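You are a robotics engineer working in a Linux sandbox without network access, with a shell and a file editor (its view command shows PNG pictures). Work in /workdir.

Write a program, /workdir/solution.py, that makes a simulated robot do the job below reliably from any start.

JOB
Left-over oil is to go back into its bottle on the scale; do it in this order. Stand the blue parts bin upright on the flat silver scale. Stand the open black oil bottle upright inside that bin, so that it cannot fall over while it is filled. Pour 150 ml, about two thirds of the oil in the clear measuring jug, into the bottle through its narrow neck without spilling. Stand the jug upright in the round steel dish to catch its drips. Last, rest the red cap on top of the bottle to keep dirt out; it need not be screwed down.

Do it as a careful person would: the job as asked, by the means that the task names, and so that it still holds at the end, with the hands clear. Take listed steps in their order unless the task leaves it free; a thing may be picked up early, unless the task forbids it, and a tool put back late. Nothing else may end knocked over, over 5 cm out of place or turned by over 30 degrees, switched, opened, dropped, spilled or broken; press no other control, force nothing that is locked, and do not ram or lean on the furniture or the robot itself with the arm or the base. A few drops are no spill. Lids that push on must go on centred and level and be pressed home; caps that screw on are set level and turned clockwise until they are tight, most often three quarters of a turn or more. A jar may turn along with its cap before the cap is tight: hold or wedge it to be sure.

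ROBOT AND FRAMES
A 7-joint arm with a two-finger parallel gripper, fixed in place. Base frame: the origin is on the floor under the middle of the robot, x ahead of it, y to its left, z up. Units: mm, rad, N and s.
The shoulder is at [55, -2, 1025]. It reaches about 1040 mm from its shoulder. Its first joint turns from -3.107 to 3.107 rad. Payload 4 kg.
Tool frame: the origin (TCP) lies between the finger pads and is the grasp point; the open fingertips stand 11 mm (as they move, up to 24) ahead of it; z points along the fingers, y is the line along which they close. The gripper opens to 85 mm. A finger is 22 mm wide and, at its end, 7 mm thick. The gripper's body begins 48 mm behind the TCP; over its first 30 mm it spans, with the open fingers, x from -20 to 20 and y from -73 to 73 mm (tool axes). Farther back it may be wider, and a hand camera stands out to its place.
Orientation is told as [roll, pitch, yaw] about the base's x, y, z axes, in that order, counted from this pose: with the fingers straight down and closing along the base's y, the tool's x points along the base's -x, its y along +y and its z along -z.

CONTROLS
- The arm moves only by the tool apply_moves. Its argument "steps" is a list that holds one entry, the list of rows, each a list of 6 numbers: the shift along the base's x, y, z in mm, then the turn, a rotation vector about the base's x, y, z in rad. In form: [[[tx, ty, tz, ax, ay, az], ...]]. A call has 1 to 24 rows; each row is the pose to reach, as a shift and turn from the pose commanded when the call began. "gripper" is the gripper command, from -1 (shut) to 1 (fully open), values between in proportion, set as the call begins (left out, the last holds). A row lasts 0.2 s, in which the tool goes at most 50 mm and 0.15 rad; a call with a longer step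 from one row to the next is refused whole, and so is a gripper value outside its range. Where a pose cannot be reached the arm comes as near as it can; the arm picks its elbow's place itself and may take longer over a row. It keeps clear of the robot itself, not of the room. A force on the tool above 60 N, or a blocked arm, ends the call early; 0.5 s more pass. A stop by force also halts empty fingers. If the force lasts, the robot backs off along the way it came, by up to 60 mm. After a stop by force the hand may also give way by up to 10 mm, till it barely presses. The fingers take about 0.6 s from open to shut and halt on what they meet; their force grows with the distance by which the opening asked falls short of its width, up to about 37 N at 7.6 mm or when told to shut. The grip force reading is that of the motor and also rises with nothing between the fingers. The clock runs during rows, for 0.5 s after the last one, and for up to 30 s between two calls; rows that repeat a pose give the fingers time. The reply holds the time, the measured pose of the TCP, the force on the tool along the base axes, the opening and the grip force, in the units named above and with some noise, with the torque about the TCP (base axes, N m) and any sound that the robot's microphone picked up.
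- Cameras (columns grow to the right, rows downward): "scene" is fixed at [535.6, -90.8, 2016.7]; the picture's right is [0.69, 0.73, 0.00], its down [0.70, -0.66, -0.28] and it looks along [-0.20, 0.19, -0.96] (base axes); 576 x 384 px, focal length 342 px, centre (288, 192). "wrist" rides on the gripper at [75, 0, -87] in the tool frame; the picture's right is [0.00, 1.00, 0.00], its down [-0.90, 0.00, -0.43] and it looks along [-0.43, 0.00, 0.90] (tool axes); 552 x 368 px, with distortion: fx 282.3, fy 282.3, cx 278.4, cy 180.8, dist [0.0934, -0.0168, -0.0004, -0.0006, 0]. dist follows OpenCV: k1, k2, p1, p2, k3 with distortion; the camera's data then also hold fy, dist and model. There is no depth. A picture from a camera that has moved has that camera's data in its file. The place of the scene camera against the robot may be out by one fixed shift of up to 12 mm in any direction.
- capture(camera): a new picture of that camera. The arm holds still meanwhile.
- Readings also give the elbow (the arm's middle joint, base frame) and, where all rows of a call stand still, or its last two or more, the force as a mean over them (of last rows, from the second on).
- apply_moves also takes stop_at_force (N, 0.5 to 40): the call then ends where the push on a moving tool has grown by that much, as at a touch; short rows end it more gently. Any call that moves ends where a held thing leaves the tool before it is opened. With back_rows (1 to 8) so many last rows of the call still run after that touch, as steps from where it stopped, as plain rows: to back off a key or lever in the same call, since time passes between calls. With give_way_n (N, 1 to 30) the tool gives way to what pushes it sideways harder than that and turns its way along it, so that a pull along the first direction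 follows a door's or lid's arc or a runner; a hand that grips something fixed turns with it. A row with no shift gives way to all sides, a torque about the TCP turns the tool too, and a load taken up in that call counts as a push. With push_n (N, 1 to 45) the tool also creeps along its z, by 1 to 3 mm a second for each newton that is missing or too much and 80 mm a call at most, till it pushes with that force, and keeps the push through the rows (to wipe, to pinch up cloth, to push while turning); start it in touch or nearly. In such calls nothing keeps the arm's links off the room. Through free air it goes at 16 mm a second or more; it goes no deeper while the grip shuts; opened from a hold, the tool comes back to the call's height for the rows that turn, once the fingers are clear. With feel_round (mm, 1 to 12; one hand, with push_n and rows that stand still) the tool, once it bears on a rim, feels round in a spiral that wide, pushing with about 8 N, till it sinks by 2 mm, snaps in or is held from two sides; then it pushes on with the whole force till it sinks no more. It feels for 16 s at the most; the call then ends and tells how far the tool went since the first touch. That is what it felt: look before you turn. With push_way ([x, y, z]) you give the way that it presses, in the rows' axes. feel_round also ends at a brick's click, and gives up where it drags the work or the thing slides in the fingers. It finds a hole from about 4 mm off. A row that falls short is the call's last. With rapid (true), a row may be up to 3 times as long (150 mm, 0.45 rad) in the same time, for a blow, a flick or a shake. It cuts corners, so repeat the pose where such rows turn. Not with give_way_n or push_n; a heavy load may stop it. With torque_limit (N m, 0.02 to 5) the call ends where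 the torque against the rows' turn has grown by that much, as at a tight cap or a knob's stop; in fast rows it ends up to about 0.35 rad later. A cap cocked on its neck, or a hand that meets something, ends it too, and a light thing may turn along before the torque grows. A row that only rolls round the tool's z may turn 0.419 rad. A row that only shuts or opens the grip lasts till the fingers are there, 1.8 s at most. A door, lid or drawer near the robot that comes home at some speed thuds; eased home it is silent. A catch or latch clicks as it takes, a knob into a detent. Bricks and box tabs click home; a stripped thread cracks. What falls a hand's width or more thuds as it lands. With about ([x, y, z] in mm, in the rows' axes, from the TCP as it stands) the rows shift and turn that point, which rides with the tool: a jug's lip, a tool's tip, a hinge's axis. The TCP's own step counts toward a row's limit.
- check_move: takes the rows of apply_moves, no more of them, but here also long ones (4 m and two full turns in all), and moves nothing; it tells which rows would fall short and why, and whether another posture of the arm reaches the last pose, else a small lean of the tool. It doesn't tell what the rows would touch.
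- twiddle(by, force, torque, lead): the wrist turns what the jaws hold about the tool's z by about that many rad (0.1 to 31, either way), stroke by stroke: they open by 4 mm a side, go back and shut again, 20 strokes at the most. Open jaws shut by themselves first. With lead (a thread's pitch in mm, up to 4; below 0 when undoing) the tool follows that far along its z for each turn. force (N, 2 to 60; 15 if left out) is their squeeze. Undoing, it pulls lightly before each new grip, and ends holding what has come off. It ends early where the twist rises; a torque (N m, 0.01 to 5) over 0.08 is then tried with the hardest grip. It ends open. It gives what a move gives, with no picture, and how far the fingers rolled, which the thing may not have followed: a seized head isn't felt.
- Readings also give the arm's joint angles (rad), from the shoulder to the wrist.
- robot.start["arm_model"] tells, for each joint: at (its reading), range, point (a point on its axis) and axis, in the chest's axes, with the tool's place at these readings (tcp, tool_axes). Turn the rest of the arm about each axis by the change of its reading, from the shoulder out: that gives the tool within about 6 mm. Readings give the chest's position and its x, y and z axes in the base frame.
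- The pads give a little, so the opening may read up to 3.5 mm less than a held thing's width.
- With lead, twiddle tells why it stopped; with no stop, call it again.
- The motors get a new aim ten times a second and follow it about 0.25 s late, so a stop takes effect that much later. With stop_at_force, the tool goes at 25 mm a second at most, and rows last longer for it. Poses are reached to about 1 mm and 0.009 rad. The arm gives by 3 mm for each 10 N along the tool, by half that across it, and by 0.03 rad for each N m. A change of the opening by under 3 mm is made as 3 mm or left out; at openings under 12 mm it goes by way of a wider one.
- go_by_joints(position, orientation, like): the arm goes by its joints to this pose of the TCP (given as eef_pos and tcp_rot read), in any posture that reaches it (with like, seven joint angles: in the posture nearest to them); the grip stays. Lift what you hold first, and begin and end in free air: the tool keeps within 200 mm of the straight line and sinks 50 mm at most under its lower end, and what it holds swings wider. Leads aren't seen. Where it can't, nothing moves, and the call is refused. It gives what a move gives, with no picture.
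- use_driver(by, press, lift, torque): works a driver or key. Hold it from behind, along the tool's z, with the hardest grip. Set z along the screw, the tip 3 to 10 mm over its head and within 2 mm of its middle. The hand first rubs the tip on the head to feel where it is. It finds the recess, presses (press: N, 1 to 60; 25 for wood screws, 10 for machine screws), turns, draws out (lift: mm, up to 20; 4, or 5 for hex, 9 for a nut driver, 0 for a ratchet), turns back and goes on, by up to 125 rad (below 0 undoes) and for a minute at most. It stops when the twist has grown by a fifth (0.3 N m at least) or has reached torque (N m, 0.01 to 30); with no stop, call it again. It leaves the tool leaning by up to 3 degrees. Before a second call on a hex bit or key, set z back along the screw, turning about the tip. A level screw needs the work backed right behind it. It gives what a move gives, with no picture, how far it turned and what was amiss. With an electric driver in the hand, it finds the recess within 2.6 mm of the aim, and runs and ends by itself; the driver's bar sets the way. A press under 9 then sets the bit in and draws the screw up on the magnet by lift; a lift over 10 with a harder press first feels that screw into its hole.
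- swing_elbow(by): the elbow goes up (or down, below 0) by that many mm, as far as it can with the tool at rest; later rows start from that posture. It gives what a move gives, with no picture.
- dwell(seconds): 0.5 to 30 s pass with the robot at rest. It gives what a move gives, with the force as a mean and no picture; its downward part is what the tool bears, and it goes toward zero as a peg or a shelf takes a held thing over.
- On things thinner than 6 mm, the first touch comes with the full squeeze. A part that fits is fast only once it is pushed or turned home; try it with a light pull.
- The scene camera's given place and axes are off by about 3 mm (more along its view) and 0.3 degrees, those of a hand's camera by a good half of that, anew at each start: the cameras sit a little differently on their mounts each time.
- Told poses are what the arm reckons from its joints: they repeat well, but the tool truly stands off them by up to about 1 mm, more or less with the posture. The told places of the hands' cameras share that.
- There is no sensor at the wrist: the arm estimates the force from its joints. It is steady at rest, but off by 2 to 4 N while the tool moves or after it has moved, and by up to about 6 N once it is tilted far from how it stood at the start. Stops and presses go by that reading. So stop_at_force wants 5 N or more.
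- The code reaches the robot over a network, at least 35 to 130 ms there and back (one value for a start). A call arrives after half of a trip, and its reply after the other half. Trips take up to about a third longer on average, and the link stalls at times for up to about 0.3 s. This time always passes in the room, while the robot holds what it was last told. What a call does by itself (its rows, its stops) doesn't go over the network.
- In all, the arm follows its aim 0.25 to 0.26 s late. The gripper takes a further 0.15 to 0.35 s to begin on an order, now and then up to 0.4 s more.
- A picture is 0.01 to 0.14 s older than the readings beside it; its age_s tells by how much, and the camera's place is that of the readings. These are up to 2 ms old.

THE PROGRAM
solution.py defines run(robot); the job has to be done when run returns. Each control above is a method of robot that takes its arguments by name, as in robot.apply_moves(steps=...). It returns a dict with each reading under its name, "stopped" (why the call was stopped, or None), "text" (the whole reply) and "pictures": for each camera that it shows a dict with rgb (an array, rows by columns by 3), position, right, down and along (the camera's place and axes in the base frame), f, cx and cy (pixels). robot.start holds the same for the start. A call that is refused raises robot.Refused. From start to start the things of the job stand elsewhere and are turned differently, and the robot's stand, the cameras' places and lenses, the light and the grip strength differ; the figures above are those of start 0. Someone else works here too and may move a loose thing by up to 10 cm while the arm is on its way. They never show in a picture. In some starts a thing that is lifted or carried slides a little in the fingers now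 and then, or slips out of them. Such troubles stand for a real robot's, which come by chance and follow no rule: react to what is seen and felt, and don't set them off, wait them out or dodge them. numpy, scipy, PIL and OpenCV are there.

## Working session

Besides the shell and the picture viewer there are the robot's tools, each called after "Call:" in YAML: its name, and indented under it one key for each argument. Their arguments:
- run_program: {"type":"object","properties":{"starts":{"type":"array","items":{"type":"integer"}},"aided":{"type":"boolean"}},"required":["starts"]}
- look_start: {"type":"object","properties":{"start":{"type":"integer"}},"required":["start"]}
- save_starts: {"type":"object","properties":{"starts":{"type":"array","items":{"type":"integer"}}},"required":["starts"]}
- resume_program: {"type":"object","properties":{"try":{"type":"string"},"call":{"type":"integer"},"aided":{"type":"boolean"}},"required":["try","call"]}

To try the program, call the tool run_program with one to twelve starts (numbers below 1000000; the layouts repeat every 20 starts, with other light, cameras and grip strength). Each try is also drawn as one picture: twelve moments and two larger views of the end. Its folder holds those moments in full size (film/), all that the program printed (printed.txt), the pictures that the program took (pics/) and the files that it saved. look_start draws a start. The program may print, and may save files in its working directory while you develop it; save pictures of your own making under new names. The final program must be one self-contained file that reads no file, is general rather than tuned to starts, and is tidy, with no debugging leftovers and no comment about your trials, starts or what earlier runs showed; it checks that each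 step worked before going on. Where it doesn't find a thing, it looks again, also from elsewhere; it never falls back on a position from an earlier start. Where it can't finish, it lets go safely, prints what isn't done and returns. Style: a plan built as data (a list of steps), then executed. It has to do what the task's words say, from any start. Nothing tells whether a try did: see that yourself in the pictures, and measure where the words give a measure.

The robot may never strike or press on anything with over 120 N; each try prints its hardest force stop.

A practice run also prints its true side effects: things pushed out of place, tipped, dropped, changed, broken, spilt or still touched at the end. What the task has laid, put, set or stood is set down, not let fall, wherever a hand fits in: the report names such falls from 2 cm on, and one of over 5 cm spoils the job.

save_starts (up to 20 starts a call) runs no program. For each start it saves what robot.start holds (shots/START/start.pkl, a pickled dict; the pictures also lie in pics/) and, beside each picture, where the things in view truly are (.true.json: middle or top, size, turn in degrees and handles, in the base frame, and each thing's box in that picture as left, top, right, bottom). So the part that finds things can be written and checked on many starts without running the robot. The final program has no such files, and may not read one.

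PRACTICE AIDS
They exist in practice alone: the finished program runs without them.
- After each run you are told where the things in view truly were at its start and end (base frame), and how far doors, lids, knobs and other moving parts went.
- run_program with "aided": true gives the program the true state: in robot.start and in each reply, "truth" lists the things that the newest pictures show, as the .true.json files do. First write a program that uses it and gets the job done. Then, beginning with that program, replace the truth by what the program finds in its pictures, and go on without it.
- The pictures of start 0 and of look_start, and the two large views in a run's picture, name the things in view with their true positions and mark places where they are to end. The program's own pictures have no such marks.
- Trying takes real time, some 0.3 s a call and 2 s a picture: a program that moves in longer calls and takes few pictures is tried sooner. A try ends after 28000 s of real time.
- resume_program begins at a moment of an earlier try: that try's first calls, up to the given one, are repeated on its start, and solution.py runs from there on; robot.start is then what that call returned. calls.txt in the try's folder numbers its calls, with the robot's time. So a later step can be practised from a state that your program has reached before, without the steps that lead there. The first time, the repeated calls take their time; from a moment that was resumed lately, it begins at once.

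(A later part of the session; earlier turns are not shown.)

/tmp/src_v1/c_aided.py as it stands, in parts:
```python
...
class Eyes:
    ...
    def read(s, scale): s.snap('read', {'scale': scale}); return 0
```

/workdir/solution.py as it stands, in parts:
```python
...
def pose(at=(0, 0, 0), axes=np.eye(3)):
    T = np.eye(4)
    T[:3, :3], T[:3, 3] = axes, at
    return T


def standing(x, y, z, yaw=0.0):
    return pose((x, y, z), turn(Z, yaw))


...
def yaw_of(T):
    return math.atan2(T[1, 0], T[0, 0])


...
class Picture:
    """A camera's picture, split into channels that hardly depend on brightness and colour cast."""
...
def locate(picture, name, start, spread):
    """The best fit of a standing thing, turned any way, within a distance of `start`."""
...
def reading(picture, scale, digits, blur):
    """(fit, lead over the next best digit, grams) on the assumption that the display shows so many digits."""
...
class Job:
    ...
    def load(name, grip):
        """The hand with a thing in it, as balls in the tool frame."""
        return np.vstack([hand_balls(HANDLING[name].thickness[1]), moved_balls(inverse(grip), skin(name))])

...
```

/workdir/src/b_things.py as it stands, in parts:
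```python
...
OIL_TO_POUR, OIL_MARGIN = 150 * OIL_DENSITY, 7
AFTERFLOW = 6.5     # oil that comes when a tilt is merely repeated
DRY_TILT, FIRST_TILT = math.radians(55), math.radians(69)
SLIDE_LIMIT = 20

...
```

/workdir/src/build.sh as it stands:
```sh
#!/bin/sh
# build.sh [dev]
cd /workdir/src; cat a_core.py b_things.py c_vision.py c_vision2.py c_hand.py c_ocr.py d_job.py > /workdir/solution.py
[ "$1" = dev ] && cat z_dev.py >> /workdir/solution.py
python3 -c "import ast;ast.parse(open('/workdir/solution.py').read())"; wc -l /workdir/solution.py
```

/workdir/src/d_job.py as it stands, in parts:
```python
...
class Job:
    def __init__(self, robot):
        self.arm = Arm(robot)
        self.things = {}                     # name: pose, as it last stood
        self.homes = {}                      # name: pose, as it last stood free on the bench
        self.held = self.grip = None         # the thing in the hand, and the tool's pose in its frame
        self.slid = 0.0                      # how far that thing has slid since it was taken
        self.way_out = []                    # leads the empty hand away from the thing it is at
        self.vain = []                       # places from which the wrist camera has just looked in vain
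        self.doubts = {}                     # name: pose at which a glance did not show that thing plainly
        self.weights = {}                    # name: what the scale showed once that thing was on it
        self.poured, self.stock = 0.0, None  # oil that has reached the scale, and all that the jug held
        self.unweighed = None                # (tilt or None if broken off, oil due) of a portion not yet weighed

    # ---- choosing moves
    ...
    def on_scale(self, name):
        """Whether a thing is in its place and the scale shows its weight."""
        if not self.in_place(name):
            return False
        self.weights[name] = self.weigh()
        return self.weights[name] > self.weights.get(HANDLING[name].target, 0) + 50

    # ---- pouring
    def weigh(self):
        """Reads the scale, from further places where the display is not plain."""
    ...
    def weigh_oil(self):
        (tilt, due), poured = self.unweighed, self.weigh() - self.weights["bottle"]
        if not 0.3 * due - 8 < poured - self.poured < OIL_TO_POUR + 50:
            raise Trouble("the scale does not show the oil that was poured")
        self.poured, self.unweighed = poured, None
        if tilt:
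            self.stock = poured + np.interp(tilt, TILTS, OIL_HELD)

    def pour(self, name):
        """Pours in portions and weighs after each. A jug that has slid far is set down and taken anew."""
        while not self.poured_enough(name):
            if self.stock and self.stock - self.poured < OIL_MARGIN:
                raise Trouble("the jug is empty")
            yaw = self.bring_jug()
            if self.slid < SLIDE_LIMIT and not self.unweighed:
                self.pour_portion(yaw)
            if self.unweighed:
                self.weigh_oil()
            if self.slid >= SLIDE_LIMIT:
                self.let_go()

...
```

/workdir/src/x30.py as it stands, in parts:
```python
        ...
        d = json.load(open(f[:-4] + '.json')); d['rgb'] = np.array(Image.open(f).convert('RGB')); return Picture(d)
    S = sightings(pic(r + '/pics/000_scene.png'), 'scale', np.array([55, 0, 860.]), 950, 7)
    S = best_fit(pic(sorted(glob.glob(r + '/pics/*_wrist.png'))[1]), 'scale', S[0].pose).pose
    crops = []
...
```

View /tmp/m.png

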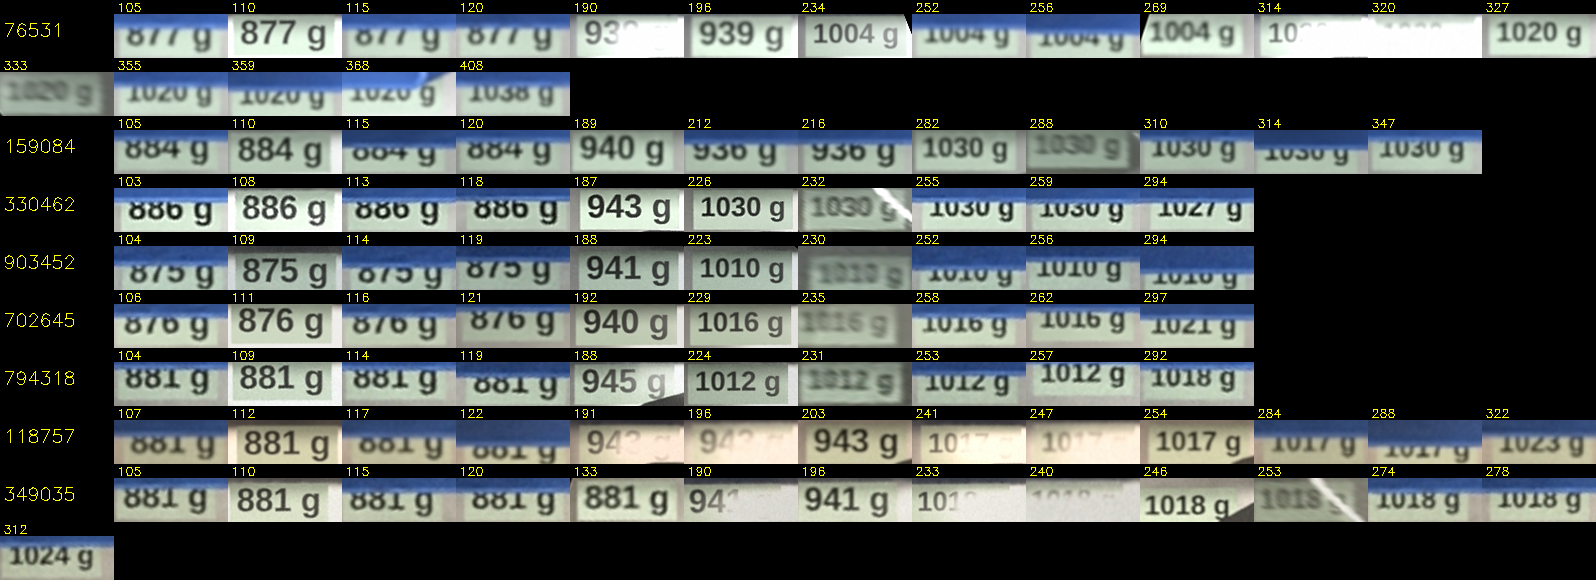

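```bash
cd /workdir/src && cp ../solution.py final_v2b.py.txt && cat sub.py && python3 - <<'EOF'
import re
p='/workdir/src/d_job.py'; s=open(p).read()
def sub(a,b):
    global s
    assert s.count(a)==1,(s.count(a),a); s=s.replace(a,b)
sub('''        self.poured, self.stock = 0.0, None  # oil that has reached the scale, and all that the jug held
        self.unweighed = None                # (tilt or None if broken off, oil due) of a portion not yet weighed
''','''        self.readings, self.tare = [], None  # of the scale under its present load; its load before any oil came
        self.poured, self.stock = 0.0, None  # oil that has reached the scale, and all that the jug held
        self.unweighed = None, 0             # (tilt if it was finished, oil due) of a portion not yet weighed
''')
sub('''        self.weights[name] = self.weigh()
        return''','''        self.weights[name] = self.weigh()
        self.readings = [self.weights[name]]
        return''')
sub('''        (tilt, due), poured = self.unweighed, self.weigh() - self.weights["bottle"]
''','''        """Takes one more reading. Two that agree settle the weight; else the middle one of three counts."""
        self.readings.append(self.weigh())
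        if len(self.readings) < (2 if np.ptp(self.readings) <= SCATTER else 3):
            return
        grams, self.readings = np.median(self.readings), []
        self.tare = self.tare or grams
        (tilt, due), poured = self.unweighed, grams - self.tare
''')
sub('''"""Pours in portions and weighs after each. A jug that has slid far is set down and taken anew."""''','''"""Pours in portions and weighs before and after each. A jug that has slid far is set down and taken anew."""''')
open(p,'w').write(s)
p='/workdir/src/b_things.py'; s=open(p).read()
sub('''AFTERFLOW = 6.5     # oil that comes when a tilt is merely repeated
''','''AFTERFLOW = 6.5     # oil that comes when a tilt is merely repeated
SCATTER = 2         # within which two readings of the scale agree
''')
open(p,'w').write(s)
EOF
./build.sh; awk 'length>120' ../solution.py; sed -n 30,60p fake.py; cat logs.sh
```

```text
def sub(fn,*pairs):
    s=open(fn).read()
    for a,b in zip(pairs[::2],pairs[1::2]):
        if isinstance(a,tuple):
            i=s.index(a[0]); j=s.index(a[1],i) if a[1] else len(s); s=s[:i]+b+s[j:]
        else:
            assert s.count(a)==1,(fn,a,s.count(a)); s=s.replace(a,b)
    open(fn,'w').write(s)
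1635 /workdir/solution.py
Job.holding=lambda s:True
Job.wrist_picture=Job.scene_picture=lambda s:None
def _sv(s,_): J[0]=s; s.things.update(s.arm.robot.T); s.homes=dict(s.things)
Job.survey=_sv; Job.check_place=lambda s,n:None; Job.keep_track=lambda s:[]
PLAN[0]=PLAN[0]._replace(do=_sv)
best_stance=lambda p,n,near,l: Fit(1,near)
grams_shown=lambda p,S: 342 if not J[0].weights else 881+(0 if not J[0].unweighed else round(195-np.interp(J[0].unweighed[0],TILTS,OIL_HELD)))
_ch=Job.cheapest
def ch(s,options,what,any_posture=False,least=40):
    b,p=_ch(s,options,what,any_posture,least)
    if 0: T=b.route[-1]; e=placed(inverse(s.things['scale']),placed(T,CAMERA_AT))-DISPLAY; L.append((f'EYE{e.round()} up{(T@inverse(s.grip))[2,:3].round(1)}',9,0))
    L.append((what,round(b.cost,1),round(s.arm.model.rate([b.route],s.arm.joints,any_posture)[0][0],1))); return b,p
Job.cheapest=ch
if __name__=='__main__':
  for n in map(int,sys.argv[1:]):
    L.clear(); f=Fake(n); t=time.time(); 
    with contextlib.redirect_stdout(io.StringIO()) as o: run(f)
    if 'All steps' not in o.getvalue() or 'Could' in o.getvalue(): print(o.getvalue())
    print(n,'sim',round(f.t),'cpu',round(time.time()-t),'worst',round(f.worst,1),'room',round(f.room),'swing',round(f.swing),' '.join(f"{a[0].replace('the ','').replace('look at ','L.')}:{a[1]}+{a[2]}" for a in L if a[1]+a[2]>4),flush=True)
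#!/bin/sh
# logs.sh run-prefix [pattern]: compact logs
for d in /workdir/runs/$1_start*; do echo "== ${d##*start}: $(grep -E "${2:-FAULT|REFUSED|TRACK|LEAN|MOVED|RECOVER|touch|pouring|weigh|inhand|False [0-9.]+ \[|near.*True}" $d/log.txt | sed 's/  */ /g; s/touch /t./; s/pouring /P/; s/inhand /I/; s/weigh /W/; s/\[ /[/' | tr '\n' ';')"; done
```

```bash
cd /workdir/src && sed -i 's/881+(0 if not J\[0\].unweighed else/881+(0 if not (J[0].unweighed and J[0].unweighed[0]) else/' fake.py && export OMP_NUM_THREADS=1 && (python3 fake.py 0 1 2 3 4 5 6 7 8 9 > /tmp/f1.txt 2>&1 & python3 fake.py 10 11 12 13 14 15 16 17 18 19 > /tmp/f2.txt 2>&1; wait); cat /tmp/f1.txt /tmp/f2.txt | cut -c1-330
```

```text
0 sim 554 cpu 26 worst 1.7 room 52 swing 33 take bin:4.1+0.5 carry bin:4.1+0.0 L.dish:4.7+0.5
1 sim 556 cpu 27 worst 0.8 room 61 swing 29 take bin:4.8+0.3 carry bin:4.1+0.0 L.bin:7.2+0.3 L.bottle:4.6+0.3 L.dish:5.5+0.6 L.cap:5.2+0.5
2 sim 552 cpu 26 worst 0.9 room 45 swing 34 L.scale:2.0+4.1 JUMP dip51 off60 dq3.4:5+0 take bin:4.1+0.8 carry bin:4.1+0.0 L.dish:9.7+0.7
3 sim 544 cpu 28 worst 7.2 room 56 swing 36 raise hand:1.0+8.2 L.bin:2.6+2.5 take bin:4.1+0.1 carry bin:4.1+0.0 L.display:4.4+0.3 L.display:4.4+0.2 L.display:4.4+0.2 L.display:4.4+0.2 L.display:4.4+0.2
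4 sim 544 cpu 29 worst 2.8 room 56 swing 44 take bin:4.1+0.8 carry bin:4.1+0.0 L.display:4.4+0.3 L.display:4.4+0.2 L.display:4.4+0.2 L.display:4.4+0.2 L.display:4.4+0.2
5 sim 555 cpu 29 worst 0.5 room 46 swing 31 take bin:4.8+0.3 carry bin:4.1+0.0 L.dish:5.5+0.6 L.cap:5.2+0.5
6 sim 555 cpu 27 worst 5.4 room 57 swing 34 raise hand:0.0+6.2 take bin:4.1+1.1 carry bin:4.1+0.0 L.dish:10.5+0.5
7 sim 555 cpu 27 worst 0.6 room 46 swing 35 L.scale:4.4+2.4 take bin:4.8+0.3 carry bin:4.1+0.0 L.dish:5.5+0.6 L.cap:5.2+0.5
8 sim 555 cpu 27 worst 5.4 room 57 swing 34 raise hand:0.0+6.1 take bin:4.1+1.1 carry bin:4.1+0.0 L.dish:10.5+0.5
9 sim 544 cpu 28 worst 6.0 room 56 swing 36 raise hand:0.6+6.9 L.bin:2.6+2.5 take bin:4.1+0.1 carry bin:4.1+0.0 L.display:4.4+0.3 L.display:4.4+0.2 L.display:4.4+0.2 L.display:4.4+0.2 L.display:4.4+0.2
10 sim 555 cpu 26 worst 1.1 room 57 swing 33 take bin:4.8+0.2 carry bin:4.1+0.0 L.dish:10.5+0.5
11 sim 553 cpu 27 worst 1.4 room 52 swing 31 L.scale:2.0+4.2 L.scale:1.2+4.6 JUMP dip127 off128 dq2.1:5+0 take bin:4.8+0.4 carry bin:4.1+0.0 L.dish:10.5+0.4 L.jug:7.1+0.3
12 sim 558 cpu 27 worst 2.2 room 52 swing 41 take bin:4.4+0.7 carry bin:4.4+0.0
13 sim 556 cpu 28 worst 3.2 room 60 swing 34 take bin:4.8+0.2 carry bin:4.1+0.0
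14 sim 557 cpu 29 worst 1.3 room 46 swing 35 L.scale:1.2+4.8 JUMP dip128 off131 dq2.2:5+0 take bin:4.6+0.2 L.dish:5.5+1.5 L.cap:5.2+0.6
15 sim 557 cpu 30 worst 1.4 room 50 swing 33 take bin:4.8+0.2 carry bin:4.1+0.0 L.dish:5.5+2.2 take jug:1.0+5.1 JUMP dip115 off117 dq2.7:5+0
16 sim 555 cpu 27 worst 0.5 room 46 swing 31 take bin:4.8+0.3 carry bin:4.1+0.0 L.dish:5.5+0.6 L.cap:5.2+0.5
17 sim 555 cpu 27 worst 1.4 room 57 swing 33 take bin:4.9+0.4 carry bin:4.2+0.0 L.dish:7.8+2.0 L.cap:5.2+0.6
18 sim 556 cpu 27 worst 1.3 room 46 swing 34 L.scale:1.2+4.8 JUMP dip128 off131 dq2.2:5+0 take bin:4.6+0.2 L.dish:5.5+1.5
19 sim 556 cpu 28 worst 2.6 room 52 swing 33 take bin:5.1+0.2 carry bin:4.4+0.0 L.dish:10.5+0.5
```

Call:
run_program:
  starts: [76531,903452,159084,330462]

```text
start 76531: the program ran to its end; ended at 872 s after 418 calls; force stops 0; side effects: none; picture: runs/043_start76531/film.png
truly, at the start (base frame, mm): parts bin middle [283.0, 453.0, 922.0], turned -45.0 degrees; kitchen scale pan top [451.0, 324.0, 878.0], turned -45.0 degrees; motor oil bottle middle [537.0, 141.0, 971.0], turned -45.0 degrees; tub top [283.0, 453.0, 864.0], turned -45.0 degrees; measuring jug middle [703.0, 46.0, 932.0], turned -45.0 degrees; dish top [827.0, -106.0, 874.0], turned -45.0 degrees; lid middle [658.0, 233.0, 871.0], turned -45.0 degrees; kitchen scale tare button middle [416.0, 211.0, 879.0], slid to -0.0 (shut 0.0, open 2.0); kitchen scale middle [438.0, 311.0, 869.0], turned -45.0 degrees
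truly, at the end (base frame, mm): parts bin middle [452.0, 340.0, 940.0], turned -135.0 degrees; motor oil bottle middle [453.0, 341.0, 993.0], turned -46.0 degrees; measuring jug middle [830.0, -115.0, 946.0], turned -80.0 degrees; dish top [827.0, -106.0, 874.0], turned -45.0 degrees; lid middle [453.0, 341.0, 1100.0], turned -44.0 degrees; kitchen scale middle [438.0, 311.0, 869.0], turned -45.0 degrees; kitchen scale tare button middle [416.0, 211.0, 879.0], slid to -0.0 (shut 0.0, open 2.0)
truly, parts that move: kitchen scale tare button slides from 0 (shut) to 2 (open) mm: -0 at the start, -0 to -0 on the way, -0 at the end; front puller jaw turns from -6 (shut) to 28 (open) degrees: -0.3 at the start, -0.3 to -0.3 on the way, -0.3 at the end; puller spindle slides from -60 (shut) to 2 (open) mm: 0 at the start, 0 to 0 on the way, 0 at the end; shaft seal box lid turns from 0 (shut) to 150 (open) degrees: -0 at the start, -0 to -0 on the way, -0 at the end; bearing box lid turns from 0 (shut) to 150 (open) degrees: -0 at the start, -0 to -0 on the way, -0 at the end; repair kit box lid turns from 0 (shut) to 150 (open) degrees: -0 at the start, -0 to -0 on the way, -0 at the end; puller screw turns from -14400 (shut) to 480 (open) degrees: -0 at the start, -0 to -0 on the way, -0 at the end
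Could not yet rest the cap on the bottle: the arm stopped: stopped in row 4: the held thing left the tool; the commanded pose is now the measured one.
Poured 153 ml by the scale.
All steps are done.

start 903452: the program ran to its end; ended at 729 s after 342 calls; force stops 0; side effects: none; picture: runs/043_start903452/film.png
truly, at the start (base frame, mm): parts bin middle [106.0, 488.0, 922.0], turned -45.0 degrees; kitchen scale pan top [274.0, 359.0, 878.0], turned -45.0 degrees; motor oil bottle middle [361.0, 177.0, 971.0], turned -45.0 degrees; tub top [106.0, 488.0, 864.0], turned -45.0 degrees; measuring jug middle [527.0, 82.0, 932.0], turned -45.0 degrees; dish top [651.0, -71.0, 874.0], turned -45.0 degrees; lid middle [481.0, 269.0, 871.0], turned -45.0 degrees; kitchen scale tare button middle [240.0, 247.0, 879.0], slid to -0.0 (shut 0.0, open 2.0); steel parts dish middle [651.0, -71.0, 881.0], turned -45.0 degrees; kitchen scale middle [262.0, 346.0, 869.0], turned -45.0 degrees
truly, at the end (base frame, mm): parts bin middle [276.0, 375.0, 940.0], turned -135.0 degrees; motor oil bottle middle [275.0, 376.0, 993.0], turned -52.0 degrees; measuring jug middle [656.0, -83.0, 946.0], turned -79.0 degrees; dish top [651.0, -71.0, 874.0], turned -45.0 degrees; lid middle [275.0, 376.0, 1100.0], turned -51.0 degrees; kitchen scale middle [262.0, 346.0, 869.0], turned -45.0 degrees; kitchen scale tare button middle [240.0, 247.0, 879.0], slid to -0.0 (shut 0.0, open 2.0); worn shaft seal middle [481.0, 599.0, 912.0], turned -45.0 degrees; pump impeller middle [481.0, 599.0, 904.0], turned -45.0 degrees
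truly, parts that move: kitchen scale tare button slides from 0 (shut) to 2 (open) mm: -0 at the start, -0 to -0 on the way, -0 at the end; shaft seal box lid turns from 0 (shut) to 150 (open) degrees: -0 at the start, -0 to -0 on the way, -0 at the end; bearing box lid turns from 0 (shut) to 150 (open) degrees: -0 at the start, -0 to -0 on the way, -0 at the end; repair kit box lid turns from 0 (shut) to 150 (open) degrees: -0 at the start, -0 to -0 on the way, -0 at the end; front puller jaw turns from -6 (shut) to 28 (open) degrees: -0.3 at the start, -0.3 to -0.3 on the way, -0.3 at the end; puller spindle slides from -60 (shut) to 2 (open) mm: 0 at the start, 0 to 0 on the way, 0 at the end; rear puller jaw turns from -6 (shut) to 28 (open) degrees: -0 at the start, -0 to -0 on the way, -0 at the end; puller screw turns from -14400 (shut) to 480 (open) degrees: -0 at the start, -0 to -0 on the way, -0 at the end
Poured 150 ml by the scale.
All steps are done.

start 159084: the program ran to its end; ended at 601 s after 302 calls; force stops 0; side effects: none; picture: runs/043_start159084/film.png
truly, at the start (base frame, mm): parts bin middle [106.0, 417.0, 922.0], turned -45.0 degrees; kitchen scale pan top [274.0, 288.0, 878.0], turned -45.0 degrees; motor oil bottle middle [361.0, 106.0, 971.0], turned -45.0 degrees; tub top [106.0, 417.0, 864.0], turned -45.0 degrees; measuring jug middle [527.0, 11.0, 932.0], turned -45.0 degrees; dish top [651.0, -141.0, 874.0], turned -45.0 degrees; lid middle [481.0, 198.0, 871.0], turned -45.0 degrees; kitchen scale tare button middle [240.0, 176.0, 879.0], slid to -0.0 (shut 0.0, open 2.0); steel parts dish middle [651.0, -141.0, 881.0], turned -45.0 degrees; kitchen scale middle [262.0, 276.0, 869.0], turned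 -45.0 degrees
truly, at the end (base frame, mm): parts bin middle [274.0, 305.0, 940.0], turned -135.0 degrees; motor oil bottle middle [273.0, 307.0, 993.0], turned -45.0 degrees; measuring jug middle [649.0, -150.0, 946.0], turned -83.0 degrees; dish top [651.0, -141.0, 874.0], turned -45.0 degrees; lid middle [273.0, 307.0, 1100.0], turned -51.0 degrees; kitchen scale middle [262.0, 276.0, 869.0], turned -45.0 degrees; kitchen scale tare button middle [240.0, 176.0, 879.0], slid to -0.0 (shut 0.0, open 2.0)
truly, parts that move: kitchen scale tare button slides from 0 (shut) to 2 (open) mm: -0 at the start, -0 to -0 on the way, -0 at the end; front puller jaw turns from -6 (shut) to 28 (open) degrees: -0.3 at the start, -0.3 to -0.3 on the way, -0.3 at the end; puller spindle slides from -60 (shut) to 2 (open) mm: 0 at the start, 0 to 0 on the way, 0 at the end; shaft seal box lid turns from 0 (shut) to 150 (open) degrees: -0 at the start, -0 to -0 on the way, -0 at the end; bearing box lid turns from 0 (shut) to 150 (open) degrees: -0 at the start, -0 to -0 on the way, -0 at the end; repair kit box lid turns from 0 (shut) to 150 (open) degrees: -0 at the start, -0 to -0 on the way, -0 at the end; puller screw turns from -14400 (shut) to 480 (open) degrees: -0 at the start, -0 to -0 on the way, -0 at the end; upper puller jaw turns from -6 (shut) to 28 (open) degrees: 21 at the start, 21 to 21 on the way, 21 at the end
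Poured 157 ml by the scale.
All steps are done.

start 330462: the program ran to its end; ended at 586 s after 293 calls; force stops 0; side effects: none; picture: runs/043_start330462/film.png
truly, at the start (base frame, mm): parts bin middle [177.0, 417.0, 922.0], turned -45.0 degrees; kitchen scale pan top [345.0, 288.0, 878.0], turned -45.0 degrees; motor oil bottle middle [431.0, 106.0, 971.0], turned -45.0 degrees; tub top [177.0, 417.0, 864.0], turned -45.0 degrees; measuring jug middle [597.0, 11.0, 932.0], turned -45.0 degrees; dish top [721.0, -141.0, 874.0], turned -45.0 degrees; lid middle [552.0, 198.0, 871.0], turned -45.0 degrees; kitchen scale tare button middle [310.0, 176.0, 879.0], slid to -0.0 (shut 0.0, open 2.0); kitchen scale middle [332.0, 276.0, 869.0], turned -45.0 degrees; steel parts dish middle [721.0, -141.0, 881.0], turned -45.0 degrees
truly, at the end (base frame, mm): parts bin middle [347.0, 305.0, 940.0], turned -135.0 degrees; motor oil bottle middle [349.0, 306.0, 993.0], turned -45.0 degrees; measuring jug middle [727.0, -151.0, 946.0], turned -57.0 degrees; dish top [721.0, -141.0, 874.0], turned -45.0 degrees; lid middle [349.0, 306.0, 1100.0], turned -45.0 degrees; kitchen scale middle [332.0, 276.0, 869.0], turned -45.0 degrees; kitchen scale tare button middle [310.0, 176.0, 879.0], slid to -0.0 (shut 0.0, open 2.0)
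truly, parts that move: kitchen scale tare button slides from 0 (shut) to 2 (open) mm: -0 at the start, -0 to -0 on the way, -0 at the end; upper puller jaw turns from -6 (shut) to 28 (open) degrees: 21 at the start, 21 to 21 on the way, 21 at the end; front puller jaw turns from -6 (shut) to 28 (open) degrees: -0.3 at the start, -0.3 to -0.3 on the way, -0.3 at the end; puller spindle slides from -60 (shut) to 2 (open) mm: 0 at the start, 0 to 0 on the way, 0 at the end; puller screw turns from -14400 (shut) to 480 (open) degrees: -0 at the start, -0 to -0 on the way, -0 at the end; shaft seal box lid turns from 0 (shut) to 150 (open) degrees: -0 at the start, -0 to -0 on the way, -0 at the end; bearing box lid turns from 0 (shut) to 150 (open) degrees: -0 at the start, -0 to -0 on the way, -0 at the end; repair kit box lid turns from 0 (shut) to 150 (open) degrees: -0 at the start, -0 to -0 on the way, -0 at the end
Poured 149 ml by the scale.
All steps are done.
```

```bash
cd /workdir/src && export OMP_NUM_THREADS=1; python3 x30.py 043_start76531 043_start903452 043_start159084 043_start330462; for r in 043_start903452 043_start76531; do ls ../runs/$r/pics | grep png | sed 's/_wrist.png//; s/_scene.png/s/' | tr '\n' ' '; echo; done
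```

```text
000s 000 001s 002s 007 013 018 023 029 036s 041s 053 058 060s 063 068 072 078 084 090s 094s 104 109 111s 114 119 123 128 132 137 143 145 160 170 174 176 178 180 182 184 186 189 191 201 214s 218 222 227 231 235 240 246 248 262 271 274 276 278 280 282 284 286 288 298 310 317 321s 325s 334 335s 339 343 347 351 357 359 364s 368s 380 
000s 000 001s 002s 007 012 017 022 028 035s 040s 052 057 059s 062 068 072 078 084 090s 094s 105 110 112s 115 120 124 129 133 138 144 146 161 168 175 187 197 200 203 205 207 209 211 213 215 217 227 240 253s 257 261 266 270 274 279 284 286 301 307 313 323 326 328 330 332 335 337 339 341 350 362 369 373s 377s 386 387s 391 395 399 403 409 411 416s 421s 425 429 433 437 443 445 450s 454s 463 
```

View /tmp/m.png

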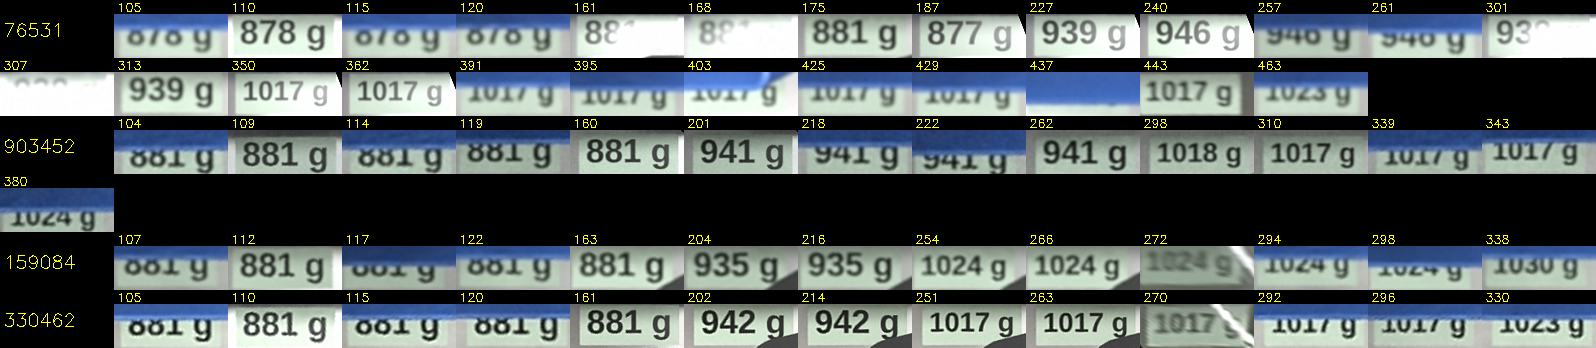

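```bash
cd /workdir/src && export OMP_NUM_THREADS=1; cat > x31.py <<'EOF'
import sys, glob, json, math
import numpy as np
sys.path.insert(0, '/workdir')
from solution import *
from PIL import Image
r = '/workdir/runs/' + sys.argv[1]; near = standing(float(sys.argv[2]), float(sys.argv[3]), 882, -.8)
for n in sys.argv[4:]:
    f = f'{r}/pics/{n}_wrist.png'
    d = json.load(open(f[:-4] + '.json')); d['rgb'] = np.array(Image.open(f).convert('RGB')); P = Picture(d)
    F = locate(P, 'bottle', near, 15); print(n, round(F.match, 2), F.pose[:3, 3].round(1), round(math.degrees(yaw_of(F.pose)) % 180 - 180, 1))
EOF
python3 x31.py 043_start903452 275 376 104 114 119 218 222 339 343 380; python3 - <<'EOF'
from PIL import Image, ImageDraw
ns='104 114 160 201 218 262 310 339'.split(); W,H=414,276
M=Image.new('RGB',(W*4,H*2))
for i,n in enumerate(ns):
    im=Image.open(f'/workdir/runs/043_start903452/pics/{n}_wrist.png').convert('RGB').resize((W,H),Image.LANCZOS); ImageDraw.Draw(im).text((4,4),n,fill='yellow'); M.paste(im,(i%4*W,i//4*H))
M.save('/tmp/m.png')
EOF
```

```text
104 0.55 [275.9 373.4 882. ] -51.5
114 0.58 [276.7 373.5 882. ] -51.5
119 0.49 [276.7 377.5 882. ] -51.3
218 0.59 [277.4 374.5 882. ] -51.5
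222 0.58 [273.2 374.1 882. ] -51.6
339 0.63 [276.4 373.7 882. ] -51.6
343 0.49 [276.4 377.4 882. ] -51.3
380 0.59 [273.7 375.2 882. ] -52.1
```

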